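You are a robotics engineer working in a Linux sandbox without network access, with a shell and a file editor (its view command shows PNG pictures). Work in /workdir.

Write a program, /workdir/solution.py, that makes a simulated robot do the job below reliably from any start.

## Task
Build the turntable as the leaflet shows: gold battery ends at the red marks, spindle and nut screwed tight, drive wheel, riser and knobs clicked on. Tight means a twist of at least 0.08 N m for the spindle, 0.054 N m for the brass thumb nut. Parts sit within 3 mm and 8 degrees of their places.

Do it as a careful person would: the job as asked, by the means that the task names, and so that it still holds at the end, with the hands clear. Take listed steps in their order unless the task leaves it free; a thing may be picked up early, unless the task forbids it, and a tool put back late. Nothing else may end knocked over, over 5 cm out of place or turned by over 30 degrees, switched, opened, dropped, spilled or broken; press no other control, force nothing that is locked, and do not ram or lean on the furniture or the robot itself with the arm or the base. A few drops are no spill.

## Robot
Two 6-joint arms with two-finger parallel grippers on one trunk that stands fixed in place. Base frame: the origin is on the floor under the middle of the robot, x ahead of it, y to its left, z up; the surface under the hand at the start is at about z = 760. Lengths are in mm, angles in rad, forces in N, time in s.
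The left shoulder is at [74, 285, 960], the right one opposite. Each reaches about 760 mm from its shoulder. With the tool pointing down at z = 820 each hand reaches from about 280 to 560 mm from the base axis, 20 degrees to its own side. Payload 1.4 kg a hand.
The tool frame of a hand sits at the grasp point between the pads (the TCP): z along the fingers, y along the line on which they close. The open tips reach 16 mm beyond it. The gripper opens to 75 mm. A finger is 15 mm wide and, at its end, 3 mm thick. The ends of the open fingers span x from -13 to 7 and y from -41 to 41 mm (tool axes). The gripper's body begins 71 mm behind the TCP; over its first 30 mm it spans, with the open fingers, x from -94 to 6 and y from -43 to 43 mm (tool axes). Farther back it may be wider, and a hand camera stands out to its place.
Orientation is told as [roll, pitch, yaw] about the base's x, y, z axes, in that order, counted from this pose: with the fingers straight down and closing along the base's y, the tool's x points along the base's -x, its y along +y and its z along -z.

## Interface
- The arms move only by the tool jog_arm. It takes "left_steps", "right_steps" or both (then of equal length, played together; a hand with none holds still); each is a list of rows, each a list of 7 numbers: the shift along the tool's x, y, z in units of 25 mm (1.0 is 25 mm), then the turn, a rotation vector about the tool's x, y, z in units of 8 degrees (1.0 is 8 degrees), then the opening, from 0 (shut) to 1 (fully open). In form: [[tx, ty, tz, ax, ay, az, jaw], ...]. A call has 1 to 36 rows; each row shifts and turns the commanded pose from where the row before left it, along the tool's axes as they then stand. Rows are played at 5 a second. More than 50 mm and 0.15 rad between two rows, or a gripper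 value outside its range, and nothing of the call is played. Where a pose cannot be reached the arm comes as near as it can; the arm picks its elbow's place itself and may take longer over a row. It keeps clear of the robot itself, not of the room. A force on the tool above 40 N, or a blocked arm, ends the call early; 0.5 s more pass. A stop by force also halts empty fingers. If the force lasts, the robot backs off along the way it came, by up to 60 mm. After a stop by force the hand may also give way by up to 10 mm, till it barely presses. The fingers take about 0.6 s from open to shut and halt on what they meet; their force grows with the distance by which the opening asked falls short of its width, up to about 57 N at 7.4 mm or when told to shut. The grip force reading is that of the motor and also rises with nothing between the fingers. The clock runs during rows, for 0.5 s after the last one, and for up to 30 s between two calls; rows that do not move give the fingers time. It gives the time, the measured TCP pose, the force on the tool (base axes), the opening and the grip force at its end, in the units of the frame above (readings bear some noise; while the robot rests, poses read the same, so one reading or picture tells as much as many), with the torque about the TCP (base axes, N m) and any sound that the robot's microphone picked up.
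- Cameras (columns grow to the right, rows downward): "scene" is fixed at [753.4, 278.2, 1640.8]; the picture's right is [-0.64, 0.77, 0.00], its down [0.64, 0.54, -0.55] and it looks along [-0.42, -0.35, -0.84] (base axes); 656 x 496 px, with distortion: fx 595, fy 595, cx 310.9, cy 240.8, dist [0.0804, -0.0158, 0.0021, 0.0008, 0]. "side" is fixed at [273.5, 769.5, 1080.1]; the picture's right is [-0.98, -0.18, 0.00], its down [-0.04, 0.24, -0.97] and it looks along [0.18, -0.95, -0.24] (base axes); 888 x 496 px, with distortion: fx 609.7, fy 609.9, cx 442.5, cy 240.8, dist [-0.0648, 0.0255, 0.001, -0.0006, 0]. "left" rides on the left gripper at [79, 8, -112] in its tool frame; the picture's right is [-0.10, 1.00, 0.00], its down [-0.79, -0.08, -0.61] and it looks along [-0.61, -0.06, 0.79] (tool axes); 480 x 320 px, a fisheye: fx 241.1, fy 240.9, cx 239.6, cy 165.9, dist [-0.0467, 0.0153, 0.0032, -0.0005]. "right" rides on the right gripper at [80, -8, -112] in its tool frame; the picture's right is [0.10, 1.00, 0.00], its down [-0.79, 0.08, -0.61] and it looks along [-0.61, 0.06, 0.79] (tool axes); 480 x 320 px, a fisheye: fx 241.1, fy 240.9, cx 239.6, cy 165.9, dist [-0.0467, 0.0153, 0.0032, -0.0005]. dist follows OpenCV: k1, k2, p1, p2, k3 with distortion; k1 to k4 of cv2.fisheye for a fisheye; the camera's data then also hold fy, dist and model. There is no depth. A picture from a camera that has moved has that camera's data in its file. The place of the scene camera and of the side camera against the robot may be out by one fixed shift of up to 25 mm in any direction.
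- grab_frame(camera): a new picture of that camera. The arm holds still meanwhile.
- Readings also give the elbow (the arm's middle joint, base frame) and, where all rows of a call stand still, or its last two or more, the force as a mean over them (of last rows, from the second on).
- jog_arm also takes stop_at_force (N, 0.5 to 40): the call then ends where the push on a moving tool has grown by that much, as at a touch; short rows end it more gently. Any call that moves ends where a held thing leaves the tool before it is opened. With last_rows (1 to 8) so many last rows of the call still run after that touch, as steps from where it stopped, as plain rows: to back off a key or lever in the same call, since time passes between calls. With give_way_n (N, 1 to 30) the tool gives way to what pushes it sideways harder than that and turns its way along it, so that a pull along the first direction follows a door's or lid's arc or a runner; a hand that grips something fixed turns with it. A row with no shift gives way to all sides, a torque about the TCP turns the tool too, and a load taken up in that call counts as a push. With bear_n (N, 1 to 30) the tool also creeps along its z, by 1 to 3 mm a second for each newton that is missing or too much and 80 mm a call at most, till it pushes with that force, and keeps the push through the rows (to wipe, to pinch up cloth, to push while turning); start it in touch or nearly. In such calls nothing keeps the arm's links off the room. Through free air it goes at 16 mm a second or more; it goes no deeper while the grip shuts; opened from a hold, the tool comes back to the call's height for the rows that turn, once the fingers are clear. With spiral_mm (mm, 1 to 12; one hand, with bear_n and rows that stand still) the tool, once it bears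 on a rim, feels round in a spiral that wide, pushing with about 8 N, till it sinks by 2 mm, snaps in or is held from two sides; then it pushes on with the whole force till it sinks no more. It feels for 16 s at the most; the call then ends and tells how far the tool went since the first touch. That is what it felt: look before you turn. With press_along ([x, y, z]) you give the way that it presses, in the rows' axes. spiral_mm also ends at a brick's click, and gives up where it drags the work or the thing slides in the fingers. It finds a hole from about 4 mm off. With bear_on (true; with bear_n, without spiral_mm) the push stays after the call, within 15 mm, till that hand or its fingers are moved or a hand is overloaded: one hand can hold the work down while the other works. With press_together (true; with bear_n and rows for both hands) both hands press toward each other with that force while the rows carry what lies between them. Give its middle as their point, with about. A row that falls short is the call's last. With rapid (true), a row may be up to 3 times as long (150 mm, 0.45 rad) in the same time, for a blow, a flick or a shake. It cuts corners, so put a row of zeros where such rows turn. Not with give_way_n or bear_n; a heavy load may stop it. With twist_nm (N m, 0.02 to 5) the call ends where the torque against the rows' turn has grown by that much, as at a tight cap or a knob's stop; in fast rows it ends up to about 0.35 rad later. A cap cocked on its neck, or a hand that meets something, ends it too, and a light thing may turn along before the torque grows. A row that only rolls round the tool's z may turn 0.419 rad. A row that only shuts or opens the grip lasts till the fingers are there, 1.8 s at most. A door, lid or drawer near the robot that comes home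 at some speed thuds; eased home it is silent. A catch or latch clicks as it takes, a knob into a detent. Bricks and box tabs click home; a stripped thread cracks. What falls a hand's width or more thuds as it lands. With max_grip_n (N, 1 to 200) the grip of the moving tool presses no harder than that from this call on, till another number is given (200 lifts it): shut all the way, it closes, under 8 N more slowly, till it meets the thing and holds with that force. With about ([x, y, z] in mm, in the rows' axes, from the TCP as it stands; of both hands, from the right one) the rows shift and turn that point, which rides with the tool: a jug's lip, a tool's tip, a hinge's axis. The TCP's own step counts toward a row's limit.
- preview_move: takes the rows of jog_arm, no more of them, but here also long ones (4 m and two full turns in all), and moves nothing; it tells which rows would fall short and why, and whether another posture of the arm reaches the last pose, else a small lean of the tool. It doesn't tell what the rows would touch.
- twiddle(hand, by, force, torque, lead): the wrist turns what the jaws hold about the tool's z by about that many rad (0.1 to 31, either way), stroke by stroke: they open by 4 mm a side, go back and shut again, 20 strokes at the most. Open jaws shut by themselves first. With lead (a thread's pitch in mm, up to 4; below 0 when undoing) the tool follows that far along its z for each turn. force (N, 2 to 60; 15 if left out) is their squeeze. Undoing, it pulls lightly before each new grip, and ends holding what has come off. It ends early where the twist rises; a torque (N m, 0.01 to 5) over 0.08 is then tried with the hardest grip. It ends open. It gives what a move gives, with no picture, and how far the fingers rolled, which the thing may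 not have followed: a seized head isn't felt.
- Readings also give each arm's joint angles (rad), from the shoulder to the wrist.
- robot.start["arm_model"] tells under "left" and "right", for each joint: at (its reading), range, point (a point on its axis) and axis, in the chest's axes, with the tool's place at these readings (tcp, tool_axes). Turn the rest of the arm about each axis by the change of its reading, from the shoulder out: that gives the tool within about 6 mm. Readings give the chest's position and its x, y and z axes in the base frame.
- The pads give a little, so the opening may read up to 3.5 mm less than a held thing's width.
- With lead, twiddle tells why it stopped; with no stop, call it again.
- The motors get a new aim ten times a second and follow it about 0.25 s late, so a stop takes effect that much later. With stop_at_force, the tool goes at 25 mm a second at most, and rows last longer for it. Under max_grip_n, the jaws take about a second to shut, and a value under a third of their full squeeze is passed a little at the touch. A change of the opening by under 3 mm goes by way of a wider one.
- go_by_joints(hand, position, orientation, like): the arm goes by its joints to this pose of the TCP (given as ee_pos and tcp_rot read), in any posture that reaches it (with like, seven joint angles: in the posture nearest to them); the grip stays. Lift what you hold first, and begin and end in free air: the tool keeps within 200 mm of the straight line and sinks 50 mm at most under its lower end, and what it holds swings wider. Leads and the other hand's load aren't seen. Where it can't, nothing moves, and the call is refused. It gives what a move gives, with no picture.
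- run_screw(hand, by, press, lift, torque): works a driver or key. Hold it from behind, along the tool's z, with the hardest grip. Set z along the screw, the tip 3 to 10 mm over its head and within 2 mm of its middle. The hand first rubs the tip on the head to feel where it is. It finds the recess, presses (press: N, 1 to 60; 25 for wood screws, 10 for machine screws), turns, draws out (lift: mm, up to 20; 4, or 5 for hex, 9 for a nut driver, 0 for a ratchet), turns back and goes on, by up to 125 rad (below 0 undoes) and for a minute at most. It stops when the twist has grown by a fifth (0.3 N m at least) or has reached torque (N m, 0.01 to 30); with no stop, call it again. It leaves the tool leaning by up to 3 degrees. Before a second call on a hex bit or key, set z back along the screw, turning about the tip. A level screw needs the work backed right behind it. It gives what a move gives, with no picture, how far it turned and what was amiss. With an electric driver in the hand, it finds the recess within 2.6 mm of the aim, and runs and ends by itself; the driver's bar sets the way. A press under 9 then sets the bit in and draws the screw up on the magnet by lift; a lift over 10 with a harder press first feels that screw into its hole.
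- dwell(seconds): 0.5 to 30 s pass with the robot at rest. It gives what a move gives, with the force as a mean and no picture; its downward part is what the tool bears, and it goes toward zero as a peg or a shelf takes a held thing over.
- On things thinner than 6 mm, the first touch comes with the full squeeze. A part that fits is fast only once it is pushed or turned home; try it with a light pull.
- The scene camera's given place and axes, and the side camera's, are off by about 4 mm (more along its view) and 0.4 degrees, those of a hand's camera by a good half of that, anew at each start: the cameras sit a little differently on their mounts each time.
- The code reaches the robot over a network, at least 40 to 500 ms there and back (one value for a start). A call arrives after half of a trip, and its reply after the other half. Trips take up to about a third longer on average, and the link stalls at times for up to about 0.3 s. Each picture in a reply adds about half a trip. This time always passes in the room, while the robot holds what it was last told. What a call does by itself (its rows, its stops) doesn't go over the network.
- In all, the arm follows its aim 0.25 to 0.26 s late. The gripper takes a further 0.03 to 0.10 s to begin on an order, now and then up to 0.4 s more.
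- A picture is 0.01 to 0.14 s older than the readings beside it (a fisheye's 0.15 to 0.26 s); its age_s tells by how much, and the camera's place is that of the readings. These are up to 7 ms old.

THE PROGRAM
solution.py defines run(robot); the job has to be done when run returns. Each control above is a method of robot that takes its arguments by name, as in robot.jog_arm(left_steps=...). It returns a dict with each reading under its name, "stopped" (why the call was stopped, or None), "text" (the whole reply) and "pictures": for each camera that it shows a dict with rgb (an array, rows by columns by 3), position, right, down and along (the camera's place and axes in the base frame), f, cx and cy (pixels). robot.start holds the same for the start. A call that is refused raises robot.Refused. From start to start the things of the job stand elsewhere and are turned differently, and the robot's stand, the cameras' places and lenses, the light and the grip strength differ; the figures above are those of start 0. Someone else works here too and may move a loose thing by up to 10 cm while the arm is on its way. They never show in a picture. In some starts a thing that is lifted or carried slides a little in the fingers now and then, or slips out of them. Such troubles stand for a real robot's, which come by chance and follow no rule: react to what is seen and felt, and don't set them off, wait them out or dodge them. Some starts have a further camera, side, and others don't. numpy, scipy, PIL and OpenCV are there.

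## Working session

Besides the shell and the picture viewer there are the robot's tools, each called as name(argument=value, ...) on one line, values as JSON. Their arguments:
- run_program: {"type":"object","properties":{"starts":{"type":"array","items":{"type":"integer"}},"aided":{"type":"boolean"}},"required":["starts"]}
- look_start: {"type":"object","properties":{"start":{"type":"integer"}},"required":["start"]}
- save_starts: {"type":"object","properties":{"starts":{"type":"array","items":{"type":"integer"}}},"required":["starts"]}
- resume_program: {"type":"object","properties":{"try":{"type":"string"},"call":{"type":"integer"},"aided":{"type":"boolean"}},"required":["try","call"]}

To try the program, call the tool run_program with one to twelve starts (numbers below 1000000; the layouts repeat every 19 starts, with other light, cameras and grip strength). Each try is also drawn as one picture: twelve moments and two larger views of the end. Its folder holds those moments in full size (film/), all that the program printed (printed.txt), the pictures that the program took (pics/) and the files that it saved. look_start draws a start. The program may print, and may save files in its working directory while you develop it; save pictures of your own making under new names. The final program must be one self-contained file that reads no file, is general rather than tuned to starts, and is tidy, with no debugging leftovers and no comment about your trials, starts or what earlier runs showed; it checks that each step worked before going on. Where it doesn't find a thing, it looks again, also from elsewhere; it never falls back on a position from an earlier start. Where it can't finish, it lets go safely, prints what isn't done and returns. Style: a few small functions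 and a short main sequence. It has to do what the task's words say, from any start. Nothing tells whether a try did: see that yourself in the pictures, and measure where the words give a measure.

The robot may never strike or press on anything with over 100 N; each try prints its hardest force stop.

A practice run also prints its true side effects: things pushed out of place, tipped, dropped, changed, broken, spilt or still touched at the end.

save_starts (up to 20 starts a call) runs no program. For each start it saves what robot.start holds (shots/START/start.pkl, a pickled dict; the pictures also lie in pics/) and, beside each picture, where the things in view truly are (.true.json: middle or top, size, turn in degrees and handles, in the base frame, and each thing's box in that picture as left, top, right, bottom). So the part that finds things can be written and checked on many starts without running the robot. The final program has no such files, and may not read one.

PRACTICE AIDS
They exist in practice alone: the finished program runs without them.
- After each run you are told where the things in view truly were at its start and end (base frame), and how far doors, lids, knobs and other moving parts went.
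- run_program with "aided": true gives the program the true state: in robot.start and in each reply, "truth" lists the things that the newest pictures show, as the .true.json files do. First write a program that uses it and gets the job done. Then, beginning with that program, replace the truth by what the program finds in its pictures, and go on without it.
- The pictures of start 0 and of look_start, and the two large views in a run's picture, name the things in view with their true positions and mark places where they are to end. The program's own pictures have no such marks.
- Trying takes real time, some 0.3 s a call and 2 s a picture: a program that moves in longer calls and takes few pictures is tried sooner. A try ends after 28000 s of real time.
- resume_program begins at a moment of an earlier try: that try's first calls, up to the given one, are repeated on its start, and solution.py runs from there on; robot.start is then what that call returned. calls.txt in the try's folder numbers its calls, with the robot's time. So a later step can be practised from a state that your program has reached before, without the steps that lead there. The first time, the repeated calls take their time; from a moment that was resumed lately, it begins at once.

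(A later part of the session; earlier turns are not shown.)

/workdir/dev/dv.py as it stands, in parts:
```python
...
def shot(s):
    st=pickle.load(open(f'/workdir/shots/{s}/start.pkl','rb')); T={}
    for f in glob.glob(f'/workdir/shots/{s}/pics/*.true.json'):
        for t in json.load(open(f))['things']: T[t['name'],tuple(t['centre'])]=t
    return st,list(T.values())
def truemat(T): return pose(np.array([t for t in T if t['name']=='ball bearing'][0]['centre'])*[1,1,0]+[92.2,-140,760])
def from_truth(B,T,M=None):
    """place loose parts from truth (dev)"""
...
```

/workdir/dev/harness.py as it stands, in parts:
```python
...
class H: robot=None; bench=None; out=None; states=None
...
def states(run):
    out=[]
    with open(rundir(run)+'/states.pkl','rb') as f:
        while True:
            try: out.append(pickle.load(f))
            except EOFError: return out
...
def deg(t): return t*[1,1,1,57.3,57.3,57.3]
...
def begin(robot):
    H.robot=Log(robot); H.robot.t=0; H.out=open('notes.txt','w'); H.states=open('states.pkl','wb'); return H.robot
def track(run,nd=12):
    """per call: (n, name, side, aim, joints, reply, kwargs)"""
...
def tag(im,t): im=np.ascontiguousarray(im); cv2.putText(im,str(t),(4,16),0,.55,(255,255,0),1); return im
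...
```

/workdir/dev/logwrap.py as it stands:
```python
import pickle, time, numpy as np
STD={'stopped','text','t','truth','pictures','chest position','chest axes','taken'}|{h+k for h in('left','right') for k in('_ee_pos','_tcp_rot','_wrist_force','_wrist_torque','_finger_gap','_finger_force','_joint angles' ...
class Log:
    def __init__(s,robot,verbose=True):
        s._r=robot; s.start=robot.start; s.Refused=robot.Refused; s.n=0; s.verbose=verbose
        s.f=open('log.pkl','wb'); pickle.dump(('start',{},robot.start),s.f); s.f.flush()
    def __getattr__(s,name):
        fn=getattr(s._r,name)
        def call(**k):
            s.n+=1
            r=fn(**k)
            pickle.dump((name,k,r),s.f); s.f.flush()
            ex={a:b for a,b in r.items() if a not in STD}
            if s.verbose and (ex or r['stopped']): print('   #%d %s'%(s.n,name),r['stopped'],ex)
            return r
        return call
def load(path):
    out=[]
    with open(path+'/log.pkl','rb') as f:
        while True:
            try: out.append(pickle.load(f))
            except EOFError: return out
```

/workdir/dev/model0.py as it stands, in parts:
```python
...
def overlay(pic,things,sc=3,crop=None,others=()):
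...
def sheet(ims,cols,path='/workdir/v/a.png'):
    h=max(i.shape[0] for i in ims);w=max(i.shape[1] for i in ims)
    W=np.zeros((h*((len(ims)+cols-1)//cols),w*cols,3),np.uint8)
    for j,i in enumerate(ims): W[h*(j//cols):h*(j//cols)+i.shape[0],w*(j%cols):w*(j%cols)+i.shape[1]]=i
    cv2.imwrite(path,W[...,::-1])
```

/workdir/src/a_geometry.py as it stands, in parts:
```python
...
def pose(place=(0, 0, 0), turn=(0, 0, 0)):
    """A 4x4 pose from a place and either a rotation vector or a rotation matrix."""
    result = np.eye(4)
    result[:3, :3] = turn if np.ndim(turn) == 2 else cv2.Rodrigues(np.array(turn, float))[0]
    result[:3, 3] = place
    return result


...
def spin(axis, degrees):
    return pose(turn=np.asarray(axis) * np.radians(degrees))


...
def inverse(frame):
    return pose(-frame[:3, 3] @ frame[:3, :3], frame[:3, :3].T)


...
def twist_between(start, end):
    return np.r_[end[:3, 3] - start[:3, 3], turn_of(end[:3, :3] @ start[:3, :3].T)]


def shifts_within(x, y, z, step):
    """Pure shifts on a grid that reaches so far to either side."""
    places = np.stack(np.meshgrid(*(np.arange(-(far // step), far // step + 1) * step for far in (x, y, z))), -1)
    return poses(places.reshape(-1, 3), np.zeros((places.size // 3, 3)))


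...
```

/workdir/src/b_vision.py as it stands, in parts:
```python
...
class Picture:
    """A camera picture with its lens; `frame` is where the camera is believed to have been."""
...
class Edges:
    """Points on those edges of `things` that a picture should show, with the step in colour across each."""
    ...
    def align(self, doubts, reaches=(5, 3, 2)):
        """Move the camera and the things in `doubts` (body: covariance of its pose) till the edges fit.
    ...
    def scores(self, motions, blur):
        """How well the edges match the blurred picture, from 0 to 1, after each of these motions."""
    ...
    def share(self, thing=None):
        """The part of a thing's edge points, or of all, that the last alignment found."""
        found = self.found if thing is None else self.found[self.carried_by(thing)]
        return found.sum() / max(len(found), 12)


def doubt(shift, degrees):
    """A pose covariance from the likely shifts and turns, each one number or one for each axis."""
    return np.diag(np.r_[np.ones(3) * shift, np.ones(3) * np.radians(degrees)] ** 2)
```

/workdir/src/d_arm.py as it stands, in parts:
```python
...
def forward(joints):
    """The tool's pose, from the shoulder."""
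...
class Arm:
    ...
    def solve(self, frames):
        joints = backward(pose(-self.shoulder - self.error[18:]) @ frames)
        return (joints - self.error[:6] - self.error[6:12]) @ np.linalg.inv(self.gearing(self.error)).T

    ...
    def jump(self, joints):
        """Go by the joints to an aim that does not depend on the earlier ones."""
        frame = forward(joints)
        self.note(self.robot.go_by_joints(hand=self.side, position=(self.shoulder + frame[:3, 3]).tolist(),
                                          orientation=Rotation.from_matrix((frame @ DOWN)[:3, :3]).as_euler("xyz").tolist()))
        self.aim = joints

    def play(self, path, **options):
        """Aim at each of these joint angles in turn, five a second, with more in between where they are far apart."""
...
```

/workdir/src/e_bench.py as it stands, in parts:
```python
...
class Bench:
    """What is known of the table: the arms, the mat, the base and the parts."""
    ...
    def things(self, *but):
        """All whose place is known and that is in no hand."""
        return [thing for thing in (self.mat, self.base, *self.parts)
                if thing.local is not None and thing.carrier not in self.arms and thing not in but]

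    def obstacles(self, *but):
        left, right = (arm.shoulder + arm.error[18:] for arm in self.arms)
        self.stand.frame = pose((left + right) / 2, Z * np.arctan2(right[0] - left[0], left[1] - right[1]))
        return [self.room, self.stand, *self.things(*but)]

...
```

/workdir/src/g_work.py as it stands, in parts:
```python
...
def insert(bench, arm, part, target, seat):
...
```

```bash
cat > /workdir/solution.py <<'E'
import sys; sys.path.insert(0,'/workdir/dev')
from harness import *
def run(robot):
    robot=begin(robot); l=Arm(robot,'left'); a=Arm(robot,'right'); l.jump(l.home)
    q=a.solve(pose((467,0,860))@spin(Z,110)@spin(Y,170)@pose(-PAD)); e=np.radians(np.eye(6))
    def seq(t,f,js,n):
        o=[]; t0=robot.t
        for i in range(n): f(i); o.append(np.degrees(a.joints-q))
        print(t,'%.2f s'%((robot.t-t0)/n),file=H.out); print(np.array(o).T[js],file=H.out,flush=True)
    a.jump(q)
    seq('jump same',lambda i:a.jump(q),[1,2,3],10)
    seq('jog same',lambda i:a.play([q]),[1,2,3],24)
    seq('jog 6 rows',lambda i:a.play([q]*6),[1,2,3],10)
    q=a.solve(pose((467,0,860))@spin(Z,30)@spin(Y,165)@pose(-PAD)); a.jump(q)
    seq('jump j4',lambda i:a.jump(q+e[3]*.1*min(i,20-i)),[1,2,3],26)
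    seq('jump j2',lambda i:a.jump(q+e[1]*.15*min(i,20-i)),[1,2,3],26)
E
```

```text
(no output)
```

run_program(starts=[0], aided=true)

```text
start 0: the program ran to its end; ended at 114 s after 99 calls; force stops 0; side effects: none; picture: runs/011_start0/film.png
truly, at the start (base frame, mm): roller middle [532.0, -142.0, 783.0], turned -90.0 degrees; roller middle [532.0, -198.0, 783.0], turned -90.0 degrees; roller middle [532.0, -254.0, 783.0], turned -90.0 degrees; roller middle [532.0, -310.0, 783.0], turned -90.0 degrees; battery middle [378.0, -141.0, 779.0], turned -90.0 degrees; battery middle [378.0, -193.0, 779.0], turned -90.0 degrees; circuit board middle [456.0, -312.0, 784.0], turned -90.0 degrees; motor middle [492.0, -431.0, 772.0], turned -37.0 degrees; ball bearing middle [358.0, 140.0, 780.0], turned -90.0 degrees; turntable platter middle [480.0, 210.0, 782.0], turned -90.0 degrees; spacer washer middle [358.0, 195.0, 779.0], turned -90.0 degrees; drive wheel middle [458.0, -197.0, 774.0], turned -90.0 degrees; spindle middle [411.0, -262.0, 799.0], turned -171.0 degrees; brass thumb nut middle [317.0, 164.0, 766.0], turned -115.0 degrees; display riser middle [334.0, 288.0, 786.0], turned 95.0 degrees; control knob middle [378.0, -250.0, 776.0], turned -90.0 degrees
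truly, at the end (base frame, mm): roller middle [532.0, -142.0, 783.0], turned -90.0 degrees; roller middle [532.0, -198.0, 783.0], turned -90.0 degrees; roller middle [532.0, -254.0, 783.0], turned -90.0 degrees; roller middle [532.0, -310.0, 783.0], turned -90.0 degrees; battery middle [378.0, -141.0, 779.0], turned -90.0 degrees; battery middle [378.0, -193.0, 779.0], turned -90.0 degrees; circuit board middle [456.0, -312.0, 784.0], turned -90.0 degrees; motor middle [492.0, -431.0, 772.0], turned -37.0 degrees; ball bearing middle [358.0, 140.0, 780.0], turned -90.0 degrees; turntable platter middle [480.0, 210.0, 782.0], turned -90.0 degrees; spacer washer middle [358.0, 195.0, 779.0], turned -90.0 degrees; drive wheel middle [458.0, -197.0, 774.0], turned -90.0 degrees; spindle middle [411.0, -262.0, 799.0], turned -171.0 degrees; brass thumb nut middle [317.0, 164.0, 766.0], turned -115.0 degrees; display riser middle [334.0, 288.0, 786.0], turned 95.0 degrees; control knob middle [378.0, -250.0, 776.0], turned -90.0 degrees
```

```bash
cd /workdir; cat runs/011_*/notes.txt
```

```text
jump same 1.03 s
[[-0.55 -0.23 -0.23 -0.24 -0.24 -0.28 -0.29 -0.29 -0.29 -0.31]
 [-0.05 -0.65 -0.65 -0.61 -0.61 -0.52 -0.47 -0.47 -0.47 -0.43]
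 [-0.27  0.13  0.13  0.09  0.09  0.05  0.02  0.02  0.02 -0.02]]
jog same 1.02 s
[[-0.31 -0.35 -0.36 -0.36 -0.44 -0.44 -0.44 -0.46 -0.5  -0.5  -0.51 -0.18 -0.18 -0.18 -0.19 -0.19 -0.23 -0.25 -0.25 -0.25 -0.26 -0.26 -0.26 -0.25]
 [-0.43 -0.34 -0.3  -0.3  -0.09 -0.09 -0.09 -0.05  0.04  0.04  0.08 -0.57 -0.57 -0.57 -0.52 -0.52 -0.44 -0.39 -0.39 -0.39 -0.34 -0.34 -0.34 -0.29]
 [-0.02 -0.06 -0.09 -0.09 -0.21 -0.21 -0.21 -0.25 -0.29 -0.29 -0.32  0.11  0.11  0.11  0.07  0.07  0.03 -0.   -0.   -0.   -0.03 -0.03 -0.03 -0.1 ]]
jog 6 rows 2.04 s
[[-0.29 -0.31 -0.31 -0.32 -0.32 -0.16 -0.17 -0.22 -0.23 -0.23]
 [-0.2  -0.16 -0.16 -0.11 -0.11 -0.39 -0.34 -0.26 -0.21 -0.21]
 [-0.14 -0.17 -0.17 -0.21 -0.21 -0.03 -0.06 -0.1  -0.13 -0.13]]
jump j4 1.03 s
[[ 0.92  0.79  0.79  0.74  0.75  0.51  0.54  0.57  0.55  0.52  0.42  0.57  0.54  0.59  0.57  0.57  0.59  0.46  0.57  0.47  0.47  0.43  0.42  0.42  0.43  0.53]
 [-0.4   0.05  0.05  0.21  0.18  0.33  0.24  0.16  0.23  0.63  0.78  0.1  -0.03 -0.18 -0.34 -0.37  0.14  0.31  0.18  0.29  0.27  0.02  0.02 -0.   -0.01 -0.33]
 [ 0.36  0.18  0.18  0.22  0.25  0.51  0.58  0.62  0.52  0.43  0.67  0.91  0.9   1.    1.05  1.07  0.27  0.12  0.25  0.12  0.14 -0.07 -0.06 -0.03 -0.05 -0.11]]
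jump j2 1.04 s
[[ 0.53  0.52  0.55  0.47  0.51  0.53  0.53  0.64  0.57  0.6   0.66  0.63  0.61  0.65  0.73  0.69  0.69  0.61  0.56  0.6   0.56  0.57  0.63  0.63  0.48  0.48]
 [-0.06 -0.06  0.11  0.16  0.06  0.05  0.21 -0.02  0.1   0.11  0.01  0.06  0.11 -0.25  0.35  0.4   0.17  0.28  0.   -0.11 -0.07 -0.27 -0.35 -0.4  -0.14 -0.18]
 [ 0.02  0.04 -0.05  0.05  0.09  0.03 -0.13  0.28  0.12  0.08  0.13  0.11  0.07  0.27 -0.29 -0.29 -0.13 -0.09 -0.01  0.17  0.18  0.03  0.1   0.15  0.04  0.09]]
```

```bash
cd /workdir/dev; python3 - <<'E'
from harness import *
def jr(r,s='right'):
    j=r[s+'_joint angles']; return np.array([j[0],j[1],j[3]-np.pi/2,j[4]-np.pi/2,np.pi/2-j[5],-j[6]])
T=track('011_start0')
for name,a,b in(('jump same',4,14),('jog same',14,38),('j4',48,74),('j2',74,100)):
    print(name); print(np.degrees([jr(T[n][5])-T[a][3] for n in range(a,b)]).T[1:4])
T=track('010_start0'); print(np.degrees([jr(T[n][5])-T[14][3] for n in range(14,39)]).T)
T=track('009_start0'); D=[deg(twist_between(forward(jr(x[5])),forward(x[4]))) for x in T if x[1]=='jog_arm' and x[2]=='right']; print(np.mean(D,0),np.std(D,0),np.std(np.diff(D,axis=0),0)/1.41)
E
```

```text
jump same
[[-0.46 -0.46 -0.46 -0.46 -0.46 -0.46 -0.46 -0.46 -0.46 -0.46]
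 [-0.11 -0.11 -0.11 -0.11 -0.11 -0.11 -0.11 -0.11 -0.11 -0.11]
 [-0.23 -0.23 -0.23 -0.23 -0.23 -0.23 -0.23 -0.23 -0.11 -0.11]]
jog same
[[-0.46 -0.46 -0.41 -0.41 -0.41 -0.41 -0.41 -0.41 -0.41 -0.41 -0.41 -0.41 -0.41 -0.41 -0.41 -0.41 -0.41 -0.41 -0.41 -0.41 -0.41 -0.41 -0.41 -0.41]
 [-0.11 -0.11 -0.11 -0.11 -0.11 -0.11 -0.11 -0.11 -0.11 -0.11 -0.11 -0.11 -0.11 -0.11 -0.11 -0.11 -0.11 -0.11 -0.11 -0.11 -0.11 -0.11 -0.11 -0.11]
 [-0.11 -0.11 -0.11 -0.11 -0.11 -0.11 -0.11 -0.11 -0.11 -0.11 -0.11 -0.11 -0.11 -0.11 -0.11 -0.11 -0.11 -0.11 -0.11 -0.11 -0.11 -0.11 -0.11 -0.11]]
j4
[[ 0.9   0.79  0.79  0.67  0.67  0.56  0.56  0.56  0.56  0.5   0.5   0.5   0.5   0.5   0.5   0.5   0.5   0.5   0.5   0.5   0.5   0.5   0.38  0.38  0.38  0.38]
 [-0.21 -0.1  -0.1   0.3   0.3   0.19  0.19  0.19  0.19  0.7   0.59  0.19  0.01  0.01 -0.21 -0.21  0.3   0.3   0.3   0.3   0.3   0.01  0.01  0.01  0.01  0.01]
 [ 0.32  0.32  0.32  0.21  0.21  0.61  0.61  0.61  0.61  0.44  0.84  0.95  0.95  0.95  0.95  1.01  0.15  0.15  0.15  0.15  0.15  0.04  0.04  0.04 -0.08 -0.25]]
j2
[[ 0.38  0.38  0.38  0.5   0.5   0.5   0.5   0.56  0.5   0.56  0.56  0.56  0.56  0.56  0.56  0.56  0.56  0.56  0.56  0.56  0.56  0.5   0.5   0.5   0.5   0.5 ]
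 [ 0.07  0.07  0.42  0.19  0.19  0.19  0.42  0.07  0.07  0.07  0.19  0.19  0.07 -0.21  0.59  0.59  0.3   0.3  -0.1  -0.1  -0.1  -0.1  -0.1  -0.1  -0.21 -0.21]
 [-0.08 -0.08 -0.25  0.04  0.04 -0.08 -0.19  0.21  0.15  0.15  0.04  0.04  0.15  0.21 -0.48 -0.48 -0.19 -0.08  0.15  0.15  0.21  0.04  0.04  0.04  0.15  0.15]]
[[-0.03 -0.03  0.08 -0.03 -0.03 -0.03 -0.03 -0.03  0.08 -0.03 -0.15 -0.15  0.08 -0.15  0.08 -0.15 -0.03 -0.03 -0.03 -0.03  0.08 -0.03 -0.03 -0.15 -0.03]
 [-0.41 -0.18  0.11 -0.01 -0.01 -0.01 -0.01 -0.29 -0.29 -0.41  0.11  0.11  0.11 -0.29 -0.29 -0.29 -0.18 -0.29 -0.29 -0.46 -0.58 -0.98 -1.09 -1.09 -0.81]
 [-0.22  0.87  0.69  0.75  0.75  1.44  0.75  0.58  0.75 -1.02 -0.45 -0.34 -0.51  0.35  0.58 -0.34  0.18  0.06  0.98  1.04  1.96  1.84  1.15  0.98  2.36]
 [ 0.17 -0.28 -0.28 -0.28 -0.51 -0.69 -0.28 -2.12 -0.23 -1.2   0.   -1.43  0.12 -2.   -0.4  -1.03 -0.23 -1.49 -0.63 -2.4  -0.91 -2.69 -0.51 -2.12 -1.09]
 [-0.14 -0.19 -0.19 -0.19 -0.19 -0.19 -0.19 -0.14 -0.19 -0.14 -0.02 -0.14 -0.14 -0.14 -0.14 -0.14 -0.14 -0.14 -0.14 -0.14 -0.02 -0.14 -0.14 -0.14 -0.02]
 [ 0.01  0.01 -0.11  0.01 -0.11  0.01 -0.11  0.01  0.01 -0.11  0.01  0.01 -0.11 -0.11 -0.11  0.01  0.01 -0.11  0.01 -0.11 -0.11  0.01  0.01 -0.11  0.01]]
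[ 0.1   0.1  -0.09  0.01  0.   -0.  ] [0.27 0.3  0.33 0.05 0.06 0.06] [0.26 0.28 0.31 0.05 0.05 0.05]
```

```bash
cd /workdir/dev
python3 - <<'E'
from harness import *
for run in('009_start0','009_start12','009_start2'):
    for a in states(run)[-1][3]['arms']: e=a['error']; print(run,np.degrees(e[:6]),e[12:18]*100,e[18:],np.sqrt(np.diag(a['doubt']))[18:])
# stand beam seen from the fixed cameras, after locking them to the kit
ims=[]
for s in(1,3,7,10,12,13):
    st,T=shot(s)
    class R: start=st
    B=Bench(R,truemat(T)); from_truth(B,T); B.obstacles(); p=Picture(st['pictures']['scene']); f=p.frame
    sh=shifts_within(32,32,0,4); p.frame=inverse(sh[Edges(p,B.things(),spacing=5).scores(sh,2).argmax()])@f
    for re in((9,6,4),(5,3,2)): e=Edges(p,B.things()); e.align({p:doubt(15,.5)},re)
    print(s,round(e.share(),2),deg(twist_between(f,p.frame)))
    ims.append(tag(overlay(p,[B.stand,B.mat],1),s))
sheet(ims,3)
E
```

```text
009_start0 [-0.26  1.25 -1.24  0.16  3.28 -3.58] [-0.17  0.4   0.11 -0.95 -4.27 -0.09] [-4.77 -5.89  2.76] [0.8  0.58 2.1 ]
009_start0 [ 0.18 -0.35  0.26  0.88  0.31 -0.5 ] [-0.55  0.79  0.02 -1.23 -0.75 -0.08] [ 5.35 -2.2  -0.43] [0.25 0.22 0.67]
009_start12 [ 0.67  0.69 -0.21  5.59 -1.06  0.79] [-0.7   0.22 -0.11 -2.95 -1.66 -0.32] [21.95  0.04 -3.18] [0.35 0.24 0.68]
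009_start12 [-0.42  0.79 -0.32 -2.42 -0.89 -2.43] [ 0.09  0.21 -0.12  0.22 -1.09 -0.01] [-12.57  -0.06   4.09] [0.75 0.32 0.73]
009_start2 [-0.    0.38  0.4   0.33  1.2  -1.97] [-0.42  0.12  0.04 -1.39 -1.66 -0.33] [ 3.48 -3.93  3.06] [0.43 0.31 0.98]
009_start2 [-0.07 -0.23  1.01 -1.01 -1.76  2.26] [ 0.33  0.78 -0.15 -1.19 -2.71 -0.11] [-0.61  4.74  2.15] [0.34 0.22 0.73]
1 0.75 [  0.12   3.45 -25.72   0.02  -0.27  -0.58]
3 0.84 [ -0.72   3.49 -10.92   0.15  -0.35  -0.23]
7 0.81 [  0.06   4.18 -20.42   0.37   0.     0.21]
10 0.77 [ -3.92  -4.87 -11.99  -0.34  -0.29   0.21]
12 0.85 [ -4.34   0.17 -16.38  -0.09   0.14  -0.15]
13 0.73 [ 13.6   -2.22 -11.21  -0.63   0.25  -0.24]
```

View /workdir/v/a.png

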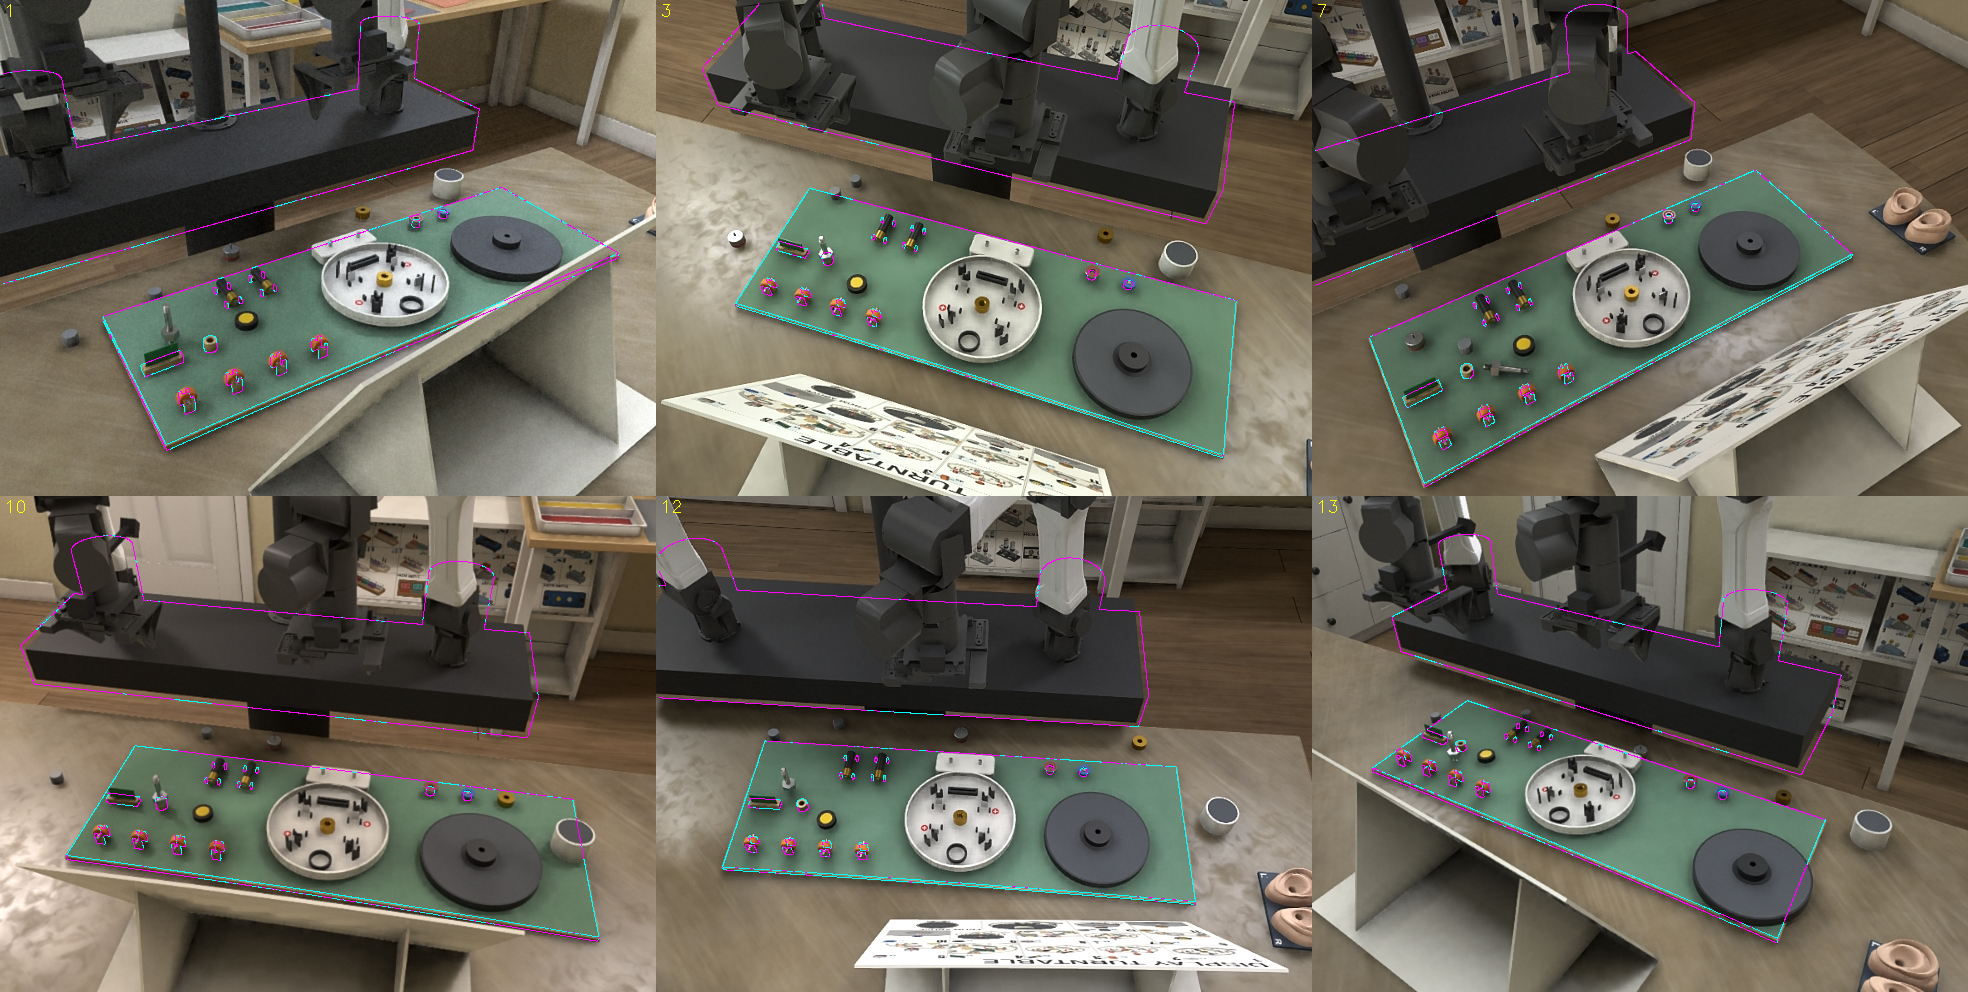

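```bash
cd /workdir && ls -la . src dev runs && wc -l src/*.py
```

```text
.:
total 52
drwxr-xr-x  9 agent agent 4096 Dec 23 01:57 .
drwxr-xr-x 22 root  root  4096 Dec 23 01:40 ..
drwxr-xr-x  3 agent agent 4096 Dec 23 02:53 dev
drwxr-xr-x  2 agent agent 4096 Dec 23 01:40 pics
drwxr-xr-x 18 agent agent 4096 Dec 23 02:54 runs
drwxr-xr-x 22 agent agent 4096 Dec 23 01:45 shots
-rw-r--r--  1 agent agent  865 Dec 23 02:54 solution.py
drwxr-xr-x  3 agent agent 4096 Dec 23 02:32 src
drwxr-xr-x  3 agent agent 4096 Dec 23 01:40 start0
-rwxr-xr-x  1 agent agent  668 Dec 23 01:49 tile.py
drwxr-xr-x  2 agent agent 4096 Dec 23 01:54 v

dev:
total 165272
drwxr-xr-x 3 agent agent      4096 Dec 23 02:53 .
drwxr-xr-x 9 agent agent      4096 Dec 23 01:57 ..
-rw-r--r-- 1 agent agent      2990 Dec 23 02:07 P.pkl
drwxr-xr-x 2 agent agent      4096 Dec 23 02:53 __pycache__
-rw-r--r-- 1 agent agent      2949 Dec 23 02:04 ba.py
-rw-r--r-- 1 agent agent      1562 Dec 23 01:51 cam.py
-rw-r--r-- 1 agent agent      1640 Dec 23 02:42 dv.py
-rw-r--r-- 1 agent agent       773 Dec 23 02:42 ed.py
-rw-r--r-- 1 agent agent      7432 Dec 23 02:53 harness.py
-rw-r--r-- 1 agent agent      2229 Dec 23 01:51 kin.py
-rw-r--r-- 1 agent agent       628 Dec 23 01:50 kin0.py
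-rw-r--r-- 1 agent agent      1100 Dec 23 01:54 logwrap.py
-rw-r--r-- 1 agent agent      6176 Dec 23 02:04 model0.py
-rw-r--r-- 1 agent agent       741 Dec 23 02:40 ov.py
-rw-r--r-- 1 agent agent      1153 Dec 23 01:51 simple.py
-rw-r--r-- 1 agent agent      1588 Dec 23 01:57 t1.py
-rw-r--r-- 1 agent agent      1476 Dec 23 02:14 t10.py
-rw-r--r-- 1 agent agent       817 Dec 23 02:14 t11.py
-rw-r--r-- 1 agent agent       754 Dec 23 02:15 t12.py
-rw-r--r-- 1 agent agent      4180 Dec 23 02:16 t13.py
-rw-r--r-- 1 agent agent       684 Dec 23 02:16 t14.py
-rw-r--r-- 1 agent agent      1221 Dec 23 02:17 t15.py
-rw-r--r-- 1 agent agent       900 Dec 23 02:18 t16.py
-rw-r--r-- 1 agent agent      1030 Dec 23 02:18 t17.py
-rw-r--r-- 1 agent agent      1475 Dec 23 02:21 t18.py
-rw-r--r-- 1 agent agent       618 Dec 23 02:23 t19.py
-rw-r--r-- 1 agent agent       794 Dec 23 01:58 t2.py
-rw-r--r-- 1 agent agent      1207 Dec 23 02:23 t20.py
-rw-r--r-- 1 agent agent       809 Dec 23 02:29 t21.py
-rw-r--r-- 1 agent agent       395 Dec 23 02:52 t22.py
-rw-r--r-- 1 agent agent       567 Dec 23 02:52 t23.py
-rw-r--r-- 1 agent agent       713 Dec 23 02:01 t3.py
-rw-r--r-- 1 agent agent      1460 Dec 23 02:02 t4.py
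-rw-r--r-- 1 agent agent       821 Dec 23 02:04 t5.py
-rw-r--r-- 1 agent agent      1252 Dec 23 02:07 t6.py
-rw-r--r-- 1 agent agent      1708 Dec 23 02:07 t7.py
-rw-r--r-- 1 agent agent       470 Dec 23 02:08 t8.py
-rw-r--r-- 1 agent agent       724 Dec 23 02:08 t9.py
-rw-r--r-- 1 agent agent 169067238 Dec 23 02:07 views12.pkl

runs:
total 72
drwxr-xr-x 18 agent agent 4096 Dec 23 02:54 .
drwxr-xr-x  9 agent agent 4096 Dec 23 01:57 ..
drwxr-xr-x  4 agent agent 4096 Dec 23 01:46 002_start0
drwxr-xr-x  4 agent agent 4096 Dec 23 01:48 003_start0
drwxr-xr-x  4 agent agent 4096 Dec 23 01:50 004_start0
drwxr-xr-x  4 agent agent 4096 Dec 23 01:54 005_start12
drwxr-xr-x  4 agent agent 4096 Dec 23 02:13 006_start12
drwxr-xr-x  4 agent agent 4096 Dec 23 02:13 006_start2
drwxr-xr-x  4 agent agent 4096 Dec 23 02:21 007_start0
drwxr-xr-x  4 agent agent 4096 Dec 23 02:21 007_start5
drwxr-xr-x  4 agent agent 4096 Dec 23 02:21 007_start9
drwxr-xr-x  4 agent agent 4096 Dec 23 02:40 008_start0
drwxr-xr-x  4 agent agent 4096 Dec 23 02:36 008_start12
drwxr-xr-x  4 agent agent 4096 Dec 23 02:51 009_start0
drwxr-xr-x  4 agent agent 4096 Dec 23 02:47 009_start12
drwxr-xr-x  4 agent agent 4096 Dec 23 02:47 009_start2
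drwxr-xr-x  4 agent agent 4096 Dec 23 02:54 010_start0
drwxr-xr-x  4 agent agent 4096 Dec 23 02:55 011_start0

src:
total 80
drwxr-xr-x 3 agent agent  4096 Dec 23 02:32 .
drwxr-xr-x 9 agent agent  4096 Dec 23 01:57 ..
drwxr-xr-x 2 agent agent  4096 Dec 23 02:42 __pycache__
-rw-r--r-- 1 agent agent  9081 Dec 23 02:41 a_geometry.py
-rw-r--r-- 1 agent agent  9548 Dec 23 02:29 b_vision.py
-rw-r--r-- 1 agent agent  7264 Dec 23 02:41 c_kit.py
-rw-r--r-- 1 agent agent 11563 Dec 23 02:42 d_arm.py
-rw-r--r-- 1 agent agent  6806 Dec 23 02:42 e_bench.py
-rw-r--r-- 1 agent agent  5360 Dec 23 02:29 f_plan.py
-rw-r--r-- 1 agent agent  5216 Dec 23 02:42 g_work.py
  217 src/a_geometry.py
  163 src/b_vision.py
  126 src/c_kit.py
  225 src/d_arm.py
  121 src/e_bench.py
  102 src/f_plan.py
  128 src/g_work.py
 1082 total
```

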